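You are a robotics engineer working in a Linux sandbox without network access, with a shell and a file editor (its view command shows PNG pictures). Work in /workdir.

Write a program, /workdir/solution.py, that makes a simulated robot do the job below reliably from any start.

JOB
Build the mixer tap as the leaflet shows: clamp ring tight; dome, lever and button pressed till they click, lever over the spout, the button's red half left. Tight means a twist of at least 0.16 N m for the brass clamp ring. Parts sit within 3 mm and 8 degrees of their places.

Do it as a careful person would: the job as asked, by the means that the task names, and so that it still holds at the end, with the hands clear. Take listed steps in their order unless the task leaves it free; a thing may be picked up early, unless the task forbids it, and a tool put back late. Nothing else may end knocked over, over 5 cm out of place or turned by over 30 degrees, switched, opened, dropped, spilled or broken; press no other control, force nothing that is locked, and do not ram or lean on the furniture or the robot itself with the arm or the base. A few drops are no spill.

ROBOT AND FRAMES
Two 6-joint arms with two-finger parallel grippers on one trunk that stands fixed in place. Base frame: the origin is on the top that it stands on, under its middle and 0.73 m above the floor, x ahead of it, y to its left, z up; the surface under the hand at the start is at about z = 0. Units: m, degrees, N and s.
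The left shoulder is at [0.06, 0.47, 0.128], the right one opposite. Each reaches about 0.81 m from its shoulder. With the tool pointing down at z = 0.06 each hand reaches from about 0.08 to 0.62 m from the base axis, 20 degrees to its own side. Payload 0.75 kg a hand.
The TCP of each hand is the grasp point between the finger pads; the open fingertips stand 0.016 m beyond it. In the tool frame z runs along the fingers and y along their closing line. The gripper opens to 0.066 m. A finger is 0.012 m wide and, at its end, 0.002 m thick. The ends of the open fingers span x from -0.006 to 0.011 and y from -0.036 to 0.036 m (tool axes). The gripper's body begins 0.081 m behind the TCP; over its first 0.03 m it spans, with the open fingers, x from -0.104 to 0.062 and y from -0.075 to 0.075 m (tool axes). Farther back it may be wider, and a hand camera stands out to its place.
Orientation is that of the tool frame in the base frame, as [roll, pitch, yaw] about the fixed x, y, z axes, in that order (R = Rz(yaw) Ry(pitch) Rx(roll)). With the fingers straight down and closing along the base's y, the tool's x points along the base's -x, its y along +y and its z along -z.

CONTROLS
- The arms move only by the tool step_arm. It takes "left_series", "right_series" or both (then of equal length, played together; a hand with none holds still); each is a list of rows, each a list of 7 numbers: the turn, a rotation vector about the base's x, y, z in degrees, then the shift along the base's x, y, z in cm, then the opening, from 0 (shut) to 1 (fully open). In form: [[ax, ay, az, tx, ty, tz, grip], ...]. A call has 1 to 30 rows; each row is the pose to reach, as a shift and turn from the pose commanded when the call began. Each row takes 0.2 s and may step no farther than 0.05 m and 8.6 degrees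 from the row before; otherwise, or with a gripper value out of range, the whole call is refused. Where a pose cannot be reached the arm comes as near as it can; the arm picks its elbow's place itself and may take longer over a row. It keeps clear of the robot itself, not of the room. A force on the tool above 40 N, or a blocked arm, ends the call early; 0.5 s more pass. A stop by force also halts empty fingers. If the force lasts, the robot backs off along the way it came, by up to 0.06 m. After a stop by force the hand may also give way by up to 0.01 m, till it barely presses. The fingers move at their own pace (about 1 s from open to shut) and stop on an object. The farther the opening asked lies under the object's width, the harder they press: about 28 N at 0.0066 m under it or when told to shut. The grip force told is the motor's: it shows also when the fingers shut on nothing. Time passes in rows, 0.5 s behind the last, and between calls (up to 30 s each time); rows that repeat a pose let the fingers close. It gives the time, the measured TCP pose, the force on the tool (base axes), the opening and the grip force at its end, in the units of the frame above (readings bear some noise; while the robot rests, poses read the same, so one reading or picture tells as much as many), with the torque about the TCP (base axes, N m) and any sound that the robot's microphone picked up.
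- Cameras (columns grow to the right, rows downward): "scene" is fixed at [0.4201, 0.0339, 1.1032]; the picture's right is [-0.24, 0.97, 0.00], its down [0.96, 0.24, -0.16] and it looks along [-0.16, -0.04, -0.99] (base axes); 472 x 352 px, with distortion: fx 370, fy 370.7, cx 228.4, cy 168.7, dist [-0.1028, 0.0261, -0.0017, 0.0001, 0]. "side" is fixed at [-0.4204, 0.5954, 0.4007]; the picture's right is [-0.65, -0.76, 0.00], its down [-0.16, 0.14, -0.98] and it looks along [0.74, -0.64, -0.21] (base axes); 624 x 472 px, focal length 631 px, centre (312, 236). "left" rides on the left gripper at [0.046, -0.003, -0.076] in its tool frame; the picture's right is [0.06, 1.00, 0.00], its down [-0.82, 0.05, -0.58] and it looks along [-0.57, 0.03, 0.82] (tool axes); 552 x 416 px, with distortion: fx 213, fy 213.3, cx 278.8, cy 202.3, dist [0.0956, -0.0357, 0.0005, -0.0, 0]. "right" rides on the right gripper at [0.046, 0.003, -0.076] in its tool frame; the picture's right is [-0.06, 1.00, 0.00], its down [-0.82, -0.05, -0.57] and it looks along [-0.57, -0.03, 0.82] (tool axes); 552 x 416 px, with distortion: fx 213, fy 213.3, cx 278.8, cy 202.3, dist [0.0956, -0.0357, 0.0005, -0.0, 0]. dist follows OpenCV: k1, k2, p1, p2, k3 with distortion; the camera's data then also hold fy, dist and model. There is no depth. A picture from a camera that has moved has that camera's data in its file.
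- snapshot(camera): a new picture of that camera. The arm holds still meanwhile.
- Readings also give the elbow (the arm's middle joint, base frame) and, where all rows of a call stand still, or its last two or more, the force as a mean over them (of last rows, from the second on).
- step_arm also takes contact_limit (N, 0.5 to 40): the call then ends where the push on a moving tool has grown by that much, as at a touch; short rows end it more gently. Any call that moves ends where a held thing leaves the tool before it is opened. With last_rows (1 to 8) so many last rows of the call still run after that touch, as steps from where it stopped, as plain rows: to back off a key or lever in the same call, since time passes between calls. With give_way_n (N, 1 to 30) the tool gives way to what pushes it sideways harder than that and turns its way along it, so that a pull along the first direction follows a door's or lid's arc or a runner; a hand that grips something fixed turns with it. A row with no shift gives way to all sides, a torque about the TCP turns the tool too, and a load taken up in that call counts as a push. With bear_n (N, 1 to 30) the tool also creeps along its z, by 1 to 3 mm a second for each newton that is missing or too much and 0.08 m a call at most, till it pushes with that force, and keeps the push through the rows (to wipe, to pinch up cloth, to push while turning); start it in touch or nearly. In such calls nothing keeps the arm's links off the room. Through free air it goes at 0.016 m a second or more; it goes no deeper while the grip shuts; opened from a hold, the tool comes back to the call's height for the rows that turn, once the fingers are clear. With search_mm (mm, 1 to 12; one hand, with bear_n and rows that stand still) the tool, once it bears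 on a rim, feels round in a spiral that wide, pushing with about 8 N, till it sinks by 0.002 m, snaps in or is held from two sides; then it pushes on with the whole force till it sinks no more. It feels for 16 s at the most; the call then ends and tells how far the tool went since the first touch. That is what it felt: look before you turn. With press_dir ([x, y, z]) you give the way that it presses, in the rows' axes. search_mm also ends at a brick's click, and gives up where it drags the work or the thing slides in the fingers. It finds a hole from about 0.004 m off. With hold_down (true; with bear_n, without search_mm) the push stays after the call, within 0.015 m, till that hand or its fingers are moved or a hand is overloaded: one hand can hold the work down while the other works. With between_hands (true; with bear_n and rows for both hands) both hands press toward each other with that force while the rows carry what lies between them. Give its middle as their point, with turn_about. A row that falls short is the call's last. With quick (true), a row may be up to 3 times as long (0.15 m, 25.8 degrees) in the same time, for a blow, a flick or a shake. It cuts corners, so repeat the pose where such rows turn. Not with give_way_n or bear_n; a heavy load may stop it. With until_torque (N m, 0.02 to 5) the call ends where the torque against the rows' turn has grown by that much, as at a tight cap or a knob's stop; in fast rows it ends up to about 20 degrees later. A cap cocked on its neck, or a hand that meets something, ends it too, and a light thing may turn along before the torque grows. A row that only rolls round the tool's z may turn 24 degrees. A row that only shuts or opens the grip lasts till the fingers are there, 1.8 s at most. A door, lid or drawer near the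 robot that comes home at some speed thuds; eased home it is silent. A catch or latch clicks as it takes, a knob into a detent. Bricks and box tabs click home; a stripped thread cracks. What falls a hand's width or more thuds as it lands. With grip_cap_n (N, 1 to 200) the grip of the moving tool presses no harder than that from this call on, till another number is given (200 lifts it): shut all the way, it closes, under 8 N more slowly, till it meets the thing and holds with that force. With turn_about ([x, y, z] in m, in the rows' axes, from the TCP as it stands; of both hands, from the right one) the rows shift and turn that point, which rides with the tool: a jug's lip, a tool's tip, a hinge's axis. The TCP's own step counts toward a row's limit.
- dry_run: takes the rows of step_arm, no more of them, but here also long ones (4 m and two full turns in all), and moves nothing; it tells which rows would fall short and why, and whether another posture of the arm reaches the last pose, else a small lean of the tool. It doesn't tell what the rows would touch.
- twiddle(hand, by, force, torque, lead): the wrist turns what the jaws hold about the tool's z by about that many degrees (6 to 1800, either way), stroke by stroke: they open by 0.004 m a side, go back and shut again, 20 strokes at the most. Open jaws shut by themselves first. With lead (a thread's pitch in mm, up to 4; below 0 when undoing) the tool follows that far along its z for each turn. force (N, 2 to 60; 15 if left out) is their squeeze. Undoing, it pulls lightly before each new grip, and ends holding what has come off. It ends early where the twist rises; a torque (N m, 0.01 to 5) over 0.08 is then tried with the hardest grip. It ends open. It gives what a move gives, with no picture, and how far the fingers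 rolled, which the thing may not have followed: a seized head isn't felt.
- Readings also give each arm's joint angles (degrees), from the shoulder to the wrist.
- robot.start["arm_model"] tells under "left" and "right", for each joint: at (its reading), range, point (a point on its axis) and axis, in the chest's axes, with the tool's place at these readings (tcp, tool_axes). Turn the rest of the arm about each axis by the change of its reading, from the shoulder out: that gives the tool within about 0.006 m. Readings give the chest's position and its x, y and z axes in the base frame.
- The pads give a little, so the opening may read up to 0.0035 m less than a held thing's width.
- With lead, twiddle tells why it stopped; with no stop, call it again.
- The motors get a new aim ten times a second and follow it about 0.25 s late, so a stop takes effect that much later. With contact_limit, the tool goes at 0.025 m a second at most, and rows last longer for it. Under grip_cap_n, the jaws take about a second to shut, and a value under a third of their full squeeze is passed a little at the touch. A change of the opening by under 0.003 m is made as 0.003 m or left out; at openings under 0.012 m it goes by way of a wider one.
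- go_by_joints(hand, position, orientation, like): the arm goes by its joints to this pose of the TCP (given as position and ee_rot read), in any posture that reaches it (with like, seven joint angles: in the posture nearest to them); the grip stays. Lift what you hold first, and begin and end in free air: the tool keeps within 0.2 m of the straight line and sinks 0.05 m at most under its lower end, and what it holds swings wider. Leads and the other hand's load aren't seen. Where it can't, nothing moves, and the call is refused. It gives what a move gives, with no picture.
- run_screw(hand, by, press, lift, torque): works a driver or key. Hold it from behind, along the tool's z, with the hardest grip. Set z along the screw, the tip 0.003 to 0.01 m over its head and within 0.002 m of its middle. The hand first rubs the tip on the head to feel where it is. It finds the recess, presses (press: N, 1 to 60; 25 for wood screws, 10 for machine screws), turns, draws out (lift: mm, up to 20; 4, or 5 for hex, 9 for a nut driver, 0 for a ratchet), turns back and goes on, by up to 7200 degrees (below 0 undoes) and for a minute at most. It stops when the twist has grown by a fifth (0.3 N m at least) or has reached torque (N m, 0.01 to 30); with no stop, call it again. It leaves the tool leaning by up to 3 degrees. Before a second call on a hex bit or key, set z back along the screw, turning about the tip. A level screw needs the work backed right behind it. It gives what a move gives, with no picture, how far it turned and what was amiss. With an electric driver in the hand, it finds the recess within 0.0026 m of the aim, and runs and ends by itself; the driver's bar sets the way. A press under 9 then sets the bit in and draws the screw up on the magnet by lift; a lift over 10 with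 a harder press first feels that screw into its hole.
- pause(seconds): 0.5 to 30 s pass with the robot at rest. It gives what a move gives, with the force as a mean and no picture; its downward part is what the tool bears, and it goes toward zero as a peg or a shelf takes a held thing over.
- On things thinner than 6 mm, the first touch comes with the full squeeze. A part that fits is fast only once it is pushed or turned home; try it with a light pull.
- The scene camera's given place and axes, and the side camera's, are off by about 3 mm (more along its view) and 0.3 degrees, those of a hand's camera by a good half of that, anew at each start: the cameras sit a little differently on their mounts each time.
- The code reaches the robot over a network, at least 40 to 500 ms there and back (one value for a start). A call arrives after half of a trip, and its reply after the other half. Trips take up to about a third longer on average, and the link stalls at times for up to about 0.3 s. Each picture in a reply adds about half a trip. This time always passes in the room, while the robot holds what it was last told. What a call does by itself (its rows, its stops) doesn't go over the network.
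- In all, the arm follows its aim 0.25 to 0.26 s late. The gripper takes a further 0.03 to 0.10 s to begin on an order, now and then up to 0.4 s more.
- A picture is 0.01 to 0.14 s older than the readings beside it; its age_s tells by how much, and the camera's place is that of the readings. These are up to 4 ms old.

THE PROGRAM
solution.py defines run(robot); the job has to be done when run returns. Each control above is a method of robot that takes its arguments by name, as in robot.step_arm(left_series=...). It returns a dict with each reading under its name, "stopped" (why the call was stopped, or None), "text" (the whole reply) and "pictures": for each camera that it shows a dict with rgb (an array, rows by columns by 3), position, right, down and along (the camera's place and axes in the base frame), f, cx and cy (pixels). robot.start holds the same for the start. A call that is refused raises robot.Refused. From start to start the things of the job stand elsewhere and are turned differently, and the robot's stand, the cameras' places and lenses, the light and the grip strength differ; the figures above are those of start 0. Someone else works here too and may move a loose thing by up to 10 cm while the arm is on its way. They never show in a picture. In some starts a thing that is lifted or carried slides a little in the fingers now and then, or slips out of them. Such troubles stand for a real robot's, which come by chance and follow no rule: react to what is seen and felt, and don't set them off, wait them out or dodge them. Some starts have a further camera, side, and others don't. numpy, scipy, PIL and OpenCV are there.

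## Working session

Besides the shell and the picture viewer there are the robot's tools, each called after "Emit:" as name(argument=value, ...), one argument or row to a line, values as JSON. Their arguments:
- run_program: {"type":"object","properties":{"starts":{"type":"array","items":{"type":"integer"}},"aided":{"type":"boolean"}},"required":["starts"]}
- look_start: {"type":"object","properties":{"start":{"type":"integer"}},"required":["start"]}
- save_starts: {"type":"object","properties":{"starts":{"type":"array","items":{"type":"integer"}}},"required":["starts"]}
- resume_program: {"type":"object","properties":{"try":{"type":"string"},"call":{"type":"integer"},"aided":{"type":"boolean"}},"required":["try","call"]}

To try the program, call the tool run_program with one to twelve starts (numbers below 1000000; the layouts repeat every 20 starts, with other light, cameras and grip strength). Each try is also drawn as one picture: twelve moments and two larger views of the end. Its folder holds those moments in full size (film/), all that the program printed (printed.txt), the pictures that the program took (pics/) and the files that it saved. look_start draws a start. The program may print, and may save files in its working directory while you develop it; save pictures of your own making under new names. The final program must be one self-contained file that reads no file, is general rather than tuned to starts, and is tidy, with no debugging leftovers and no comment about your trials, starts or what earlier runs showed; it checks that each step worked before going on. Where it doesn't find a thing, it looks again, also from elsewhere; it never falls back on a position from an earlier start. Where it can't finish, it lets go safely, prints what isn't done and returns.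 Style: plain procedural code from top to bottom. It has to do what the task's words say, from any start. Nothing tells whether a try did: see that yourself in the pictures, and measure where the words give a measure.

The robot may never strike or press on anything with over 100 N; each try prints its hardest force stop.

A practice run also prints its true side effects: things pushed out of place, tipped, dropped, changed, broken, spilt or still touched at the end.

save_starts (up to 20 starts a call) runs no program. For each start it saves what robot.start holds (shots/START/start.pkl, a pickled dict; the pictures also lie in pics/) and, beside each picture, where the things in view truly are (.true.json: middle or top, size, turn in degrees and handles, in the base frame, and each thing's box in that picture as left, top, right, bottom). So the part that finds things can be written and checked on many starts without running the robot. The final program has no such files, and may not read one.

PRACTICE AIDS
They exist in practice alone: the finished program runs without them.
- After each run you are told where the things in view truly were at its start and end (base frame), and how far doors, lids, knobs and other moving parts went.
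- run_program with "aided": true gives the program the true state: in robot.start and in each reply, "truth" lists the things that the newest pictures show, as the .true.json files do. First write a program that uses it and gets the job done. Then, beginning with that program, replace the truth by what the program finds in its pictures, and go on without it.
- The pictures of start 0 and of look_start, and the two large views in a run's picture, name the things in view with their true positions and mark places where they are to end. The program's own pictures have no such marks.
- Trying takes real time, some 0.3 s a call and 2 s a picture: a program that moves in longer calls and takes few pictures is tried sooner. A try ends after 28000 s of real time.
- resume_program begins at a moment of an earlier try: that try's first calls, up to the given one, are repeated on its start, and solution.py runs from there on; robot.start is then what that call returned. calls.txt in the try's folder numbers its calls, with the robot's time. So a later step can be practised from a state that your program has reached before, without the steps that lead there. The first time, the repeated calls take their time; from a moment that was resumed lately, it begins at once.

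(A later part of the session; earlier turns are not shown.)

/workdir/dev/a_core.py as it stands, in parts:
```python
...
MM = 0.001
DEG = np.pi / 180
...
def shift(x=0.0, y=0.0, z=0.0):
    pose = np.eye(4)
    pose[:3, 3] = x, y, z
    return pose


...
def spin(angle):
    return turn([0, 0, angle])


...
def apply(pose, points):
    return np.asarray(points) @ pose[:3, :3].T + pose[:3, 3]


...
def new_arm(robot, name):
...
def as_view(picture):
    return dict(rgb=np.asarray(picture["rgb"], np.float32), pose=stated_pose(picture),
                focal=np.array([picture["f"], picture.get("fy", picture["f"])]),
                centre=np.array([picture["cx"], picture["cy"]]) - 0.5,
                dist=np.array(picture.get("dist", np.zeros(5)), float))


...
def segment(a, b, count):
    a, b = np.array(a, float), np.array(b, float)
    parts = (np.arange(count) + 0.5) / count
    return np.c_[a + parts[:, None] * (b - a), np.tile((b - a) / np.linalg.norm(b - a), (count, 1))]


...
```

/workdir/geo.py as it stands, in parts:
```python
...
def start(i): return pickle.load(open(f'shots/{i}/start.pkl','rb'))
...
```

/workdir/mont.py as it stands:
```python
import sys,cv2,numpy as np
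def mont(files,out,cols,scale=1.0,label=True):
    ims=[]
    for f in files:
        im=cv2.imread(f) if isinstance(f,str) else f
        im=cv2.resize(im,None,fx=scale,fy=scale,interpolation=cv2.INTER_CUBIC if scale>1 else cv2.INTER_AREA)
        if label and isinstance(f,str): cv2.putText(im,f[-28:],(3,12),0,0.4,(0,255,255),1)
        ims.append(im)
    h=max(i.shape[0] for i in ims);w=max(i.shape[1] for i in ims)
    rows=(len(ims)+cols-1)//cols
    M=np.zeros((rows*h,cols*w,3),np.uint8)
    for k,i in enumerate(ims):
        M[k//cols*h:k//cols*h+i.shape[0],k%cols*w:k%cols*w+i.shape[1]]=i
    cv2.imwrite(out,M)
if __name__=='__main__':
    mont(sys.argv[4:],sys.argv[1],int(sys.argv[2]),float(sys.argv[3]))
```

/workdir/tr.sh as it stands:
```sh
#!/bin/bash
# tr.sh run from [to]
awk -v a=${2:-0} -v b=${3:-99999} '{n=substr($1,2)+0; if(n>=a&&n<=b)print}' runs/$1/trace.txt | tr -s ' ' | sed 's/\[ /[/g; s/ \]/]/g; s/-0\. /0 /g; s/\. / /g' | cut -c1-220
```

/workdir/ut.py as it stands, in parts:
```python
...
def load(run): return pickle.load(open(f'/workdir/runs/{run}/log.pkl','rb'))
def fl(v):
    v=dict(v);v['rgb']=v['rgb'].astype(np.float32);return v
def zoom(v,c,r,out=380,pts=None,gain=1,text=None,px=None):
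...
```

```bash
cd /workdir && ./tr.sh $(ls runs | tail -1) | cut -c1-150
```

```text
[12] lever press 10 [0 0.1 136.] top 0.167 yaw -88.0 tilt 1 tcp [0.2 3.7 177.] w 0.0242 F [-1 -1.5 21.2]
[14] lever press 15 [0 0.1 136.] top 0.167 yaw -88.0 tilt 1 tcp [0.3 3.7 176.9] w 0.0244 F [0.7 -0.7 27.3]
[16] lever press 20 [0 0.1 136.] top 0.167 yaw -88.0 tilt 1 tcp [0.7 3.7 177.] w 0.0244 F [0.9 -0.9 33.5]
[17] >> step_arm stopped in row 4 (right hand): the force on the tool passed its limit at 42 N (the readings are from after the stop); the commanded p
[18] lever press 25 [0 0.1 136.] top 0.167 yaw -88.0 tilt 0 tcp [0.3 3.5 177.2] w 0.0244 F [-1.1 -0.8 1.2]
[20] lever pressed [0 0.1 136.] top 0.167 yaw -88.0 tilt 0 tcp [2.6 5 214.1] w 0.0244 F [0.2 0 -1.]
[26] button above [67 -274 0.] top 0.014 yaw 72.0 tilt 0 tcp [69.2 -271.1 71.8] w 0.0384 F [0.4 -0.8 0.7]
[31] settled [0 0.1 0.]
[36] button lifted [69 -273 204.] top 0.219 yaw 72.0 tilt 2 tcp [69 -270.6 225.1] w 0.0166 F [1.1 -0.1 -1.8]
[36] held [1.7 -1.7 21.1]
[42] button hover [4 2 171.] top 0.186 yaw -90.0 tilt 2 tcp [0.7 -1.9 192.6] w 0.0166 F [0.4 2 0.]
[42] held [5.1 1.1 21.6]
[47] button hover2 [0 0 168.] top 0.183 yaw -90.0 tilt 3 tcp [-2.7 -4 189.9] w 0.0166 F [-0.2 0.5 0.8]
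[50] button s [0 0 161.] top 0.177 yaw -90.0 tilt 4 tcp [-2.7 -3.8 183.5] w 0.0166 F [-1 -4.3 3.5]
[52] button open [0 0 162.] top 0.176 yaw -87.0 tilt 0 tcp [-3.1 -2.4 183.5] w 0.0286 F [-0.3 -1.5 0.5]
[54] button done [0 0 162.] top 0.176 yaw -87.0 tilt 0 tcp [-4.2 -5.1 210.7] w 0.0286 F [-1.6 -5.4 -1.1]
[63] button press 10 [0 0 161.] top 0.176 yaw -87.0 tilt 2 tcp [1.9 2.9 192.] w 0.001 F [0.4 1.7 14.7]
[64] >> step_arm heard: snap
[65] button press 15 [0 0 160.] top 0.175 yaw -87.0 tilt 1 tcp [1.7 2.6 191.2] w 0.001 F [0.4 1.6 18.8]
[67] button press 20 [0 0 160.] top 0.175 yaw -87.0 tilt 1 tcp [1.7 2.5 191.2] w 0.001 F [1.1 2 21.9]
[69] button press 25 [0 0 160.] top 0.175 yaw -88.0 tilt 1 tcp [1.7 2.4 191.2] w 0.001 F [1.1 1.8 25.1]
[71] button press 30 [0 0 160.] top 0.175 yaw -88.0 tilt 0 tcp [1.7 2.3 191.1] w 0.001 F [0.4 -1.4 30.5]
[72] >> step_arm stopped in row 4 (right hand): the force on the tool passed its limit at 41 N (the readings are from after the stop); the commanded p
[73] button press 35 [0 0 161.] top 0.175 yaw -88.0 tilt 0 tcp [1.5 2 191.3] w 0.001 F [-1.3 -3.8 -1.3]
[75] button pressed [0 0 161.] top 0.175 yaw -88.0 tilt 0 tcp [0.7 1 234.6] w 0.001 F [-0.6 -4.8 -1.5]
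```

```bash
cd /workdir && cat > /tmp/a.py <<'EOF'
import sys;sys.path.insert(0,'/workdir')
from ut import *
class R: pass
ims=[]
for i in range(20):
    r=R();r.start=pickle.load(open(f'shots/{i}/start.pkl','rb'))
    if i<2:
        a=new_arm(r,'right');print(a['limits']/DEG,a['points'].round(4).tolist(),a['home'][:3,3],np.linalg.norm(np.diff(a['points'][[1,2,4]],axis=0),axis=1)*1000,np.linalg.norm(a['home'][:3,3]-a['points'][4])*1000)
    if 'side' not in r.start['pictures']: continue
    v=as_view(r.start['pictures']['side']);a=new_arm(r,'left')
    box=lambda x0,x1,y,z: np.vstack([segment(p,q,10)[:,:3] for p,q in(((x0,-y,z),(x1,-y,z)),((x0,y,z),(x1,y,z)),((x0,-y,z),(x0,y,z)),((x1,-y,z),(x1,y,z)))])
    fing=np.array([[x,sg*(33+y),16-s] for sg in(1,-1) for s in range(0,96,8) for x in(max(-22,-1.4-.37*s),min(22,8.5+.25*s)) for y in(.1*s,min(32,2+.45*s))])*MM
    if len(ims)<6: ims.append(zoom(v,apply(a['read'],[0,0,-.09]),.14,500,[apply(a['read'],box(-.104,.062,.075,-.081)),apply(a['read'],fing)],gain=1.8,text=i))
for i in (1,3,6,10,11,15):
    v=as_view(pickle.load(open(f'shots/{i}/start.pkl','rb'))['pictures']['scene'])
    ims.append(zoom(v,[0,0,.1],.3,500,[np.array([[0,0,z] for z in np.arange(0,.6,.05)]),np.array([[-.36*z,0,z+.08] for z in np.arange(0,.6,.05)])],text=i))
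mont(ims,'v/m.png',4,.8)
EOF
python3 /tmp/a.py
```

```text
[[-175.  175.]
 [-104.   70.]
 [   2.  178.]
 [-175.  175.]
 [-105.  126.]
 [-175.  175.]] [[0.0601, -0.47, 0.0801], [0.0601, -0.47, 0.1281], [0.184, -0.2985, 0.349], [0.293, -0.1474, 0.4218], [0.3476, -0.0719, 0.4581], [0.3464, -0.0735, 0.3534]] [ 0.35 -0.07  0.26] [305.88 300.03] 199.7357754634858
[[-175.  175.]
 [-104.   70.]
 [   2.  178.]
 [-175.  175.]
 [-105.  126.]
 [-175.  175.]] [[0.0599, -0.4698, 0.0801], [0.0599, -0.4698, 0.1281], [0.1707, -0.3208, 0.3712], [0.2848, -0.1673, 0.4294], [0.3419, -0.0905, 0.4585], [0.3407, -0.092, 0.3538]] [ 0.34 -0.09  0.26] [305.9  299.95] 199.73317200705543
```

View /workdir/v/m.png

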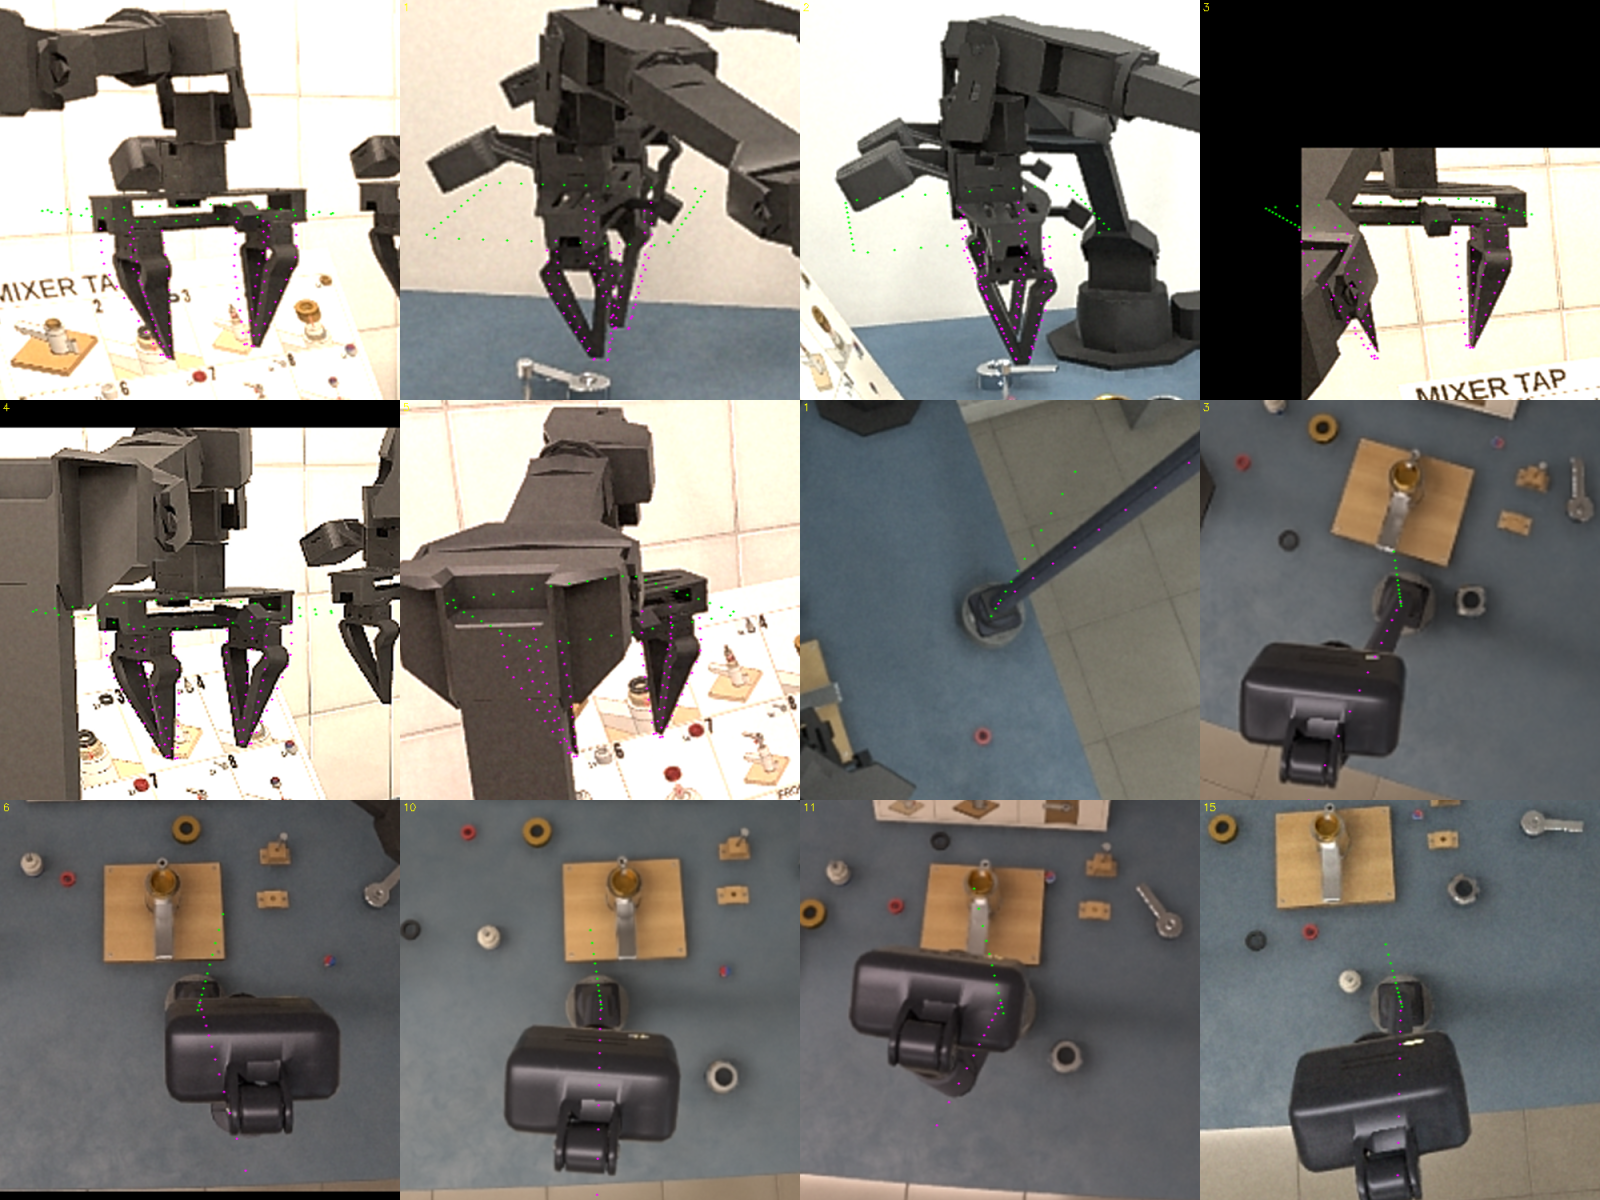

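```bash
cd /workdir && cat > /tmp/a.py <<'EOF'
import sys;sys.path.insert(0,'/workdir')
from ut import *
ims=[]
for n,r in(('tap lever',.06),('tap cartridge',.04)):
  for run in('005_start17','006_start18'):
    for v in load(run)['views']:
        if v['tag']!=n: continue
        t=[t for t in v['truth'] if t['name']==n]
        if not t: continue
        t=t[0];P=shift(*t['centre'][:2],0)@spin(t['yaw']*DEG)@shift(0,.031*('lever' in n)-.0015*('cartr' in n),0)
        pts=np.array([[x,y,z] for x in(-8.5,8.5) for y in (-22,-53,-84) for z in(22,)] if 'lever' in n else [[x,20.5,z] for x in(-3,3) for z in(0,20)])*MM
        ims.append(zoom(fl(v['view']),t['centre'],r,330,[apply(P,pts)],gain=1.2,text=t['size']))
mont(ims,'v/m.png',5,1)
EOF
python3 /tmp/a.py
```

```text
(no output)
```

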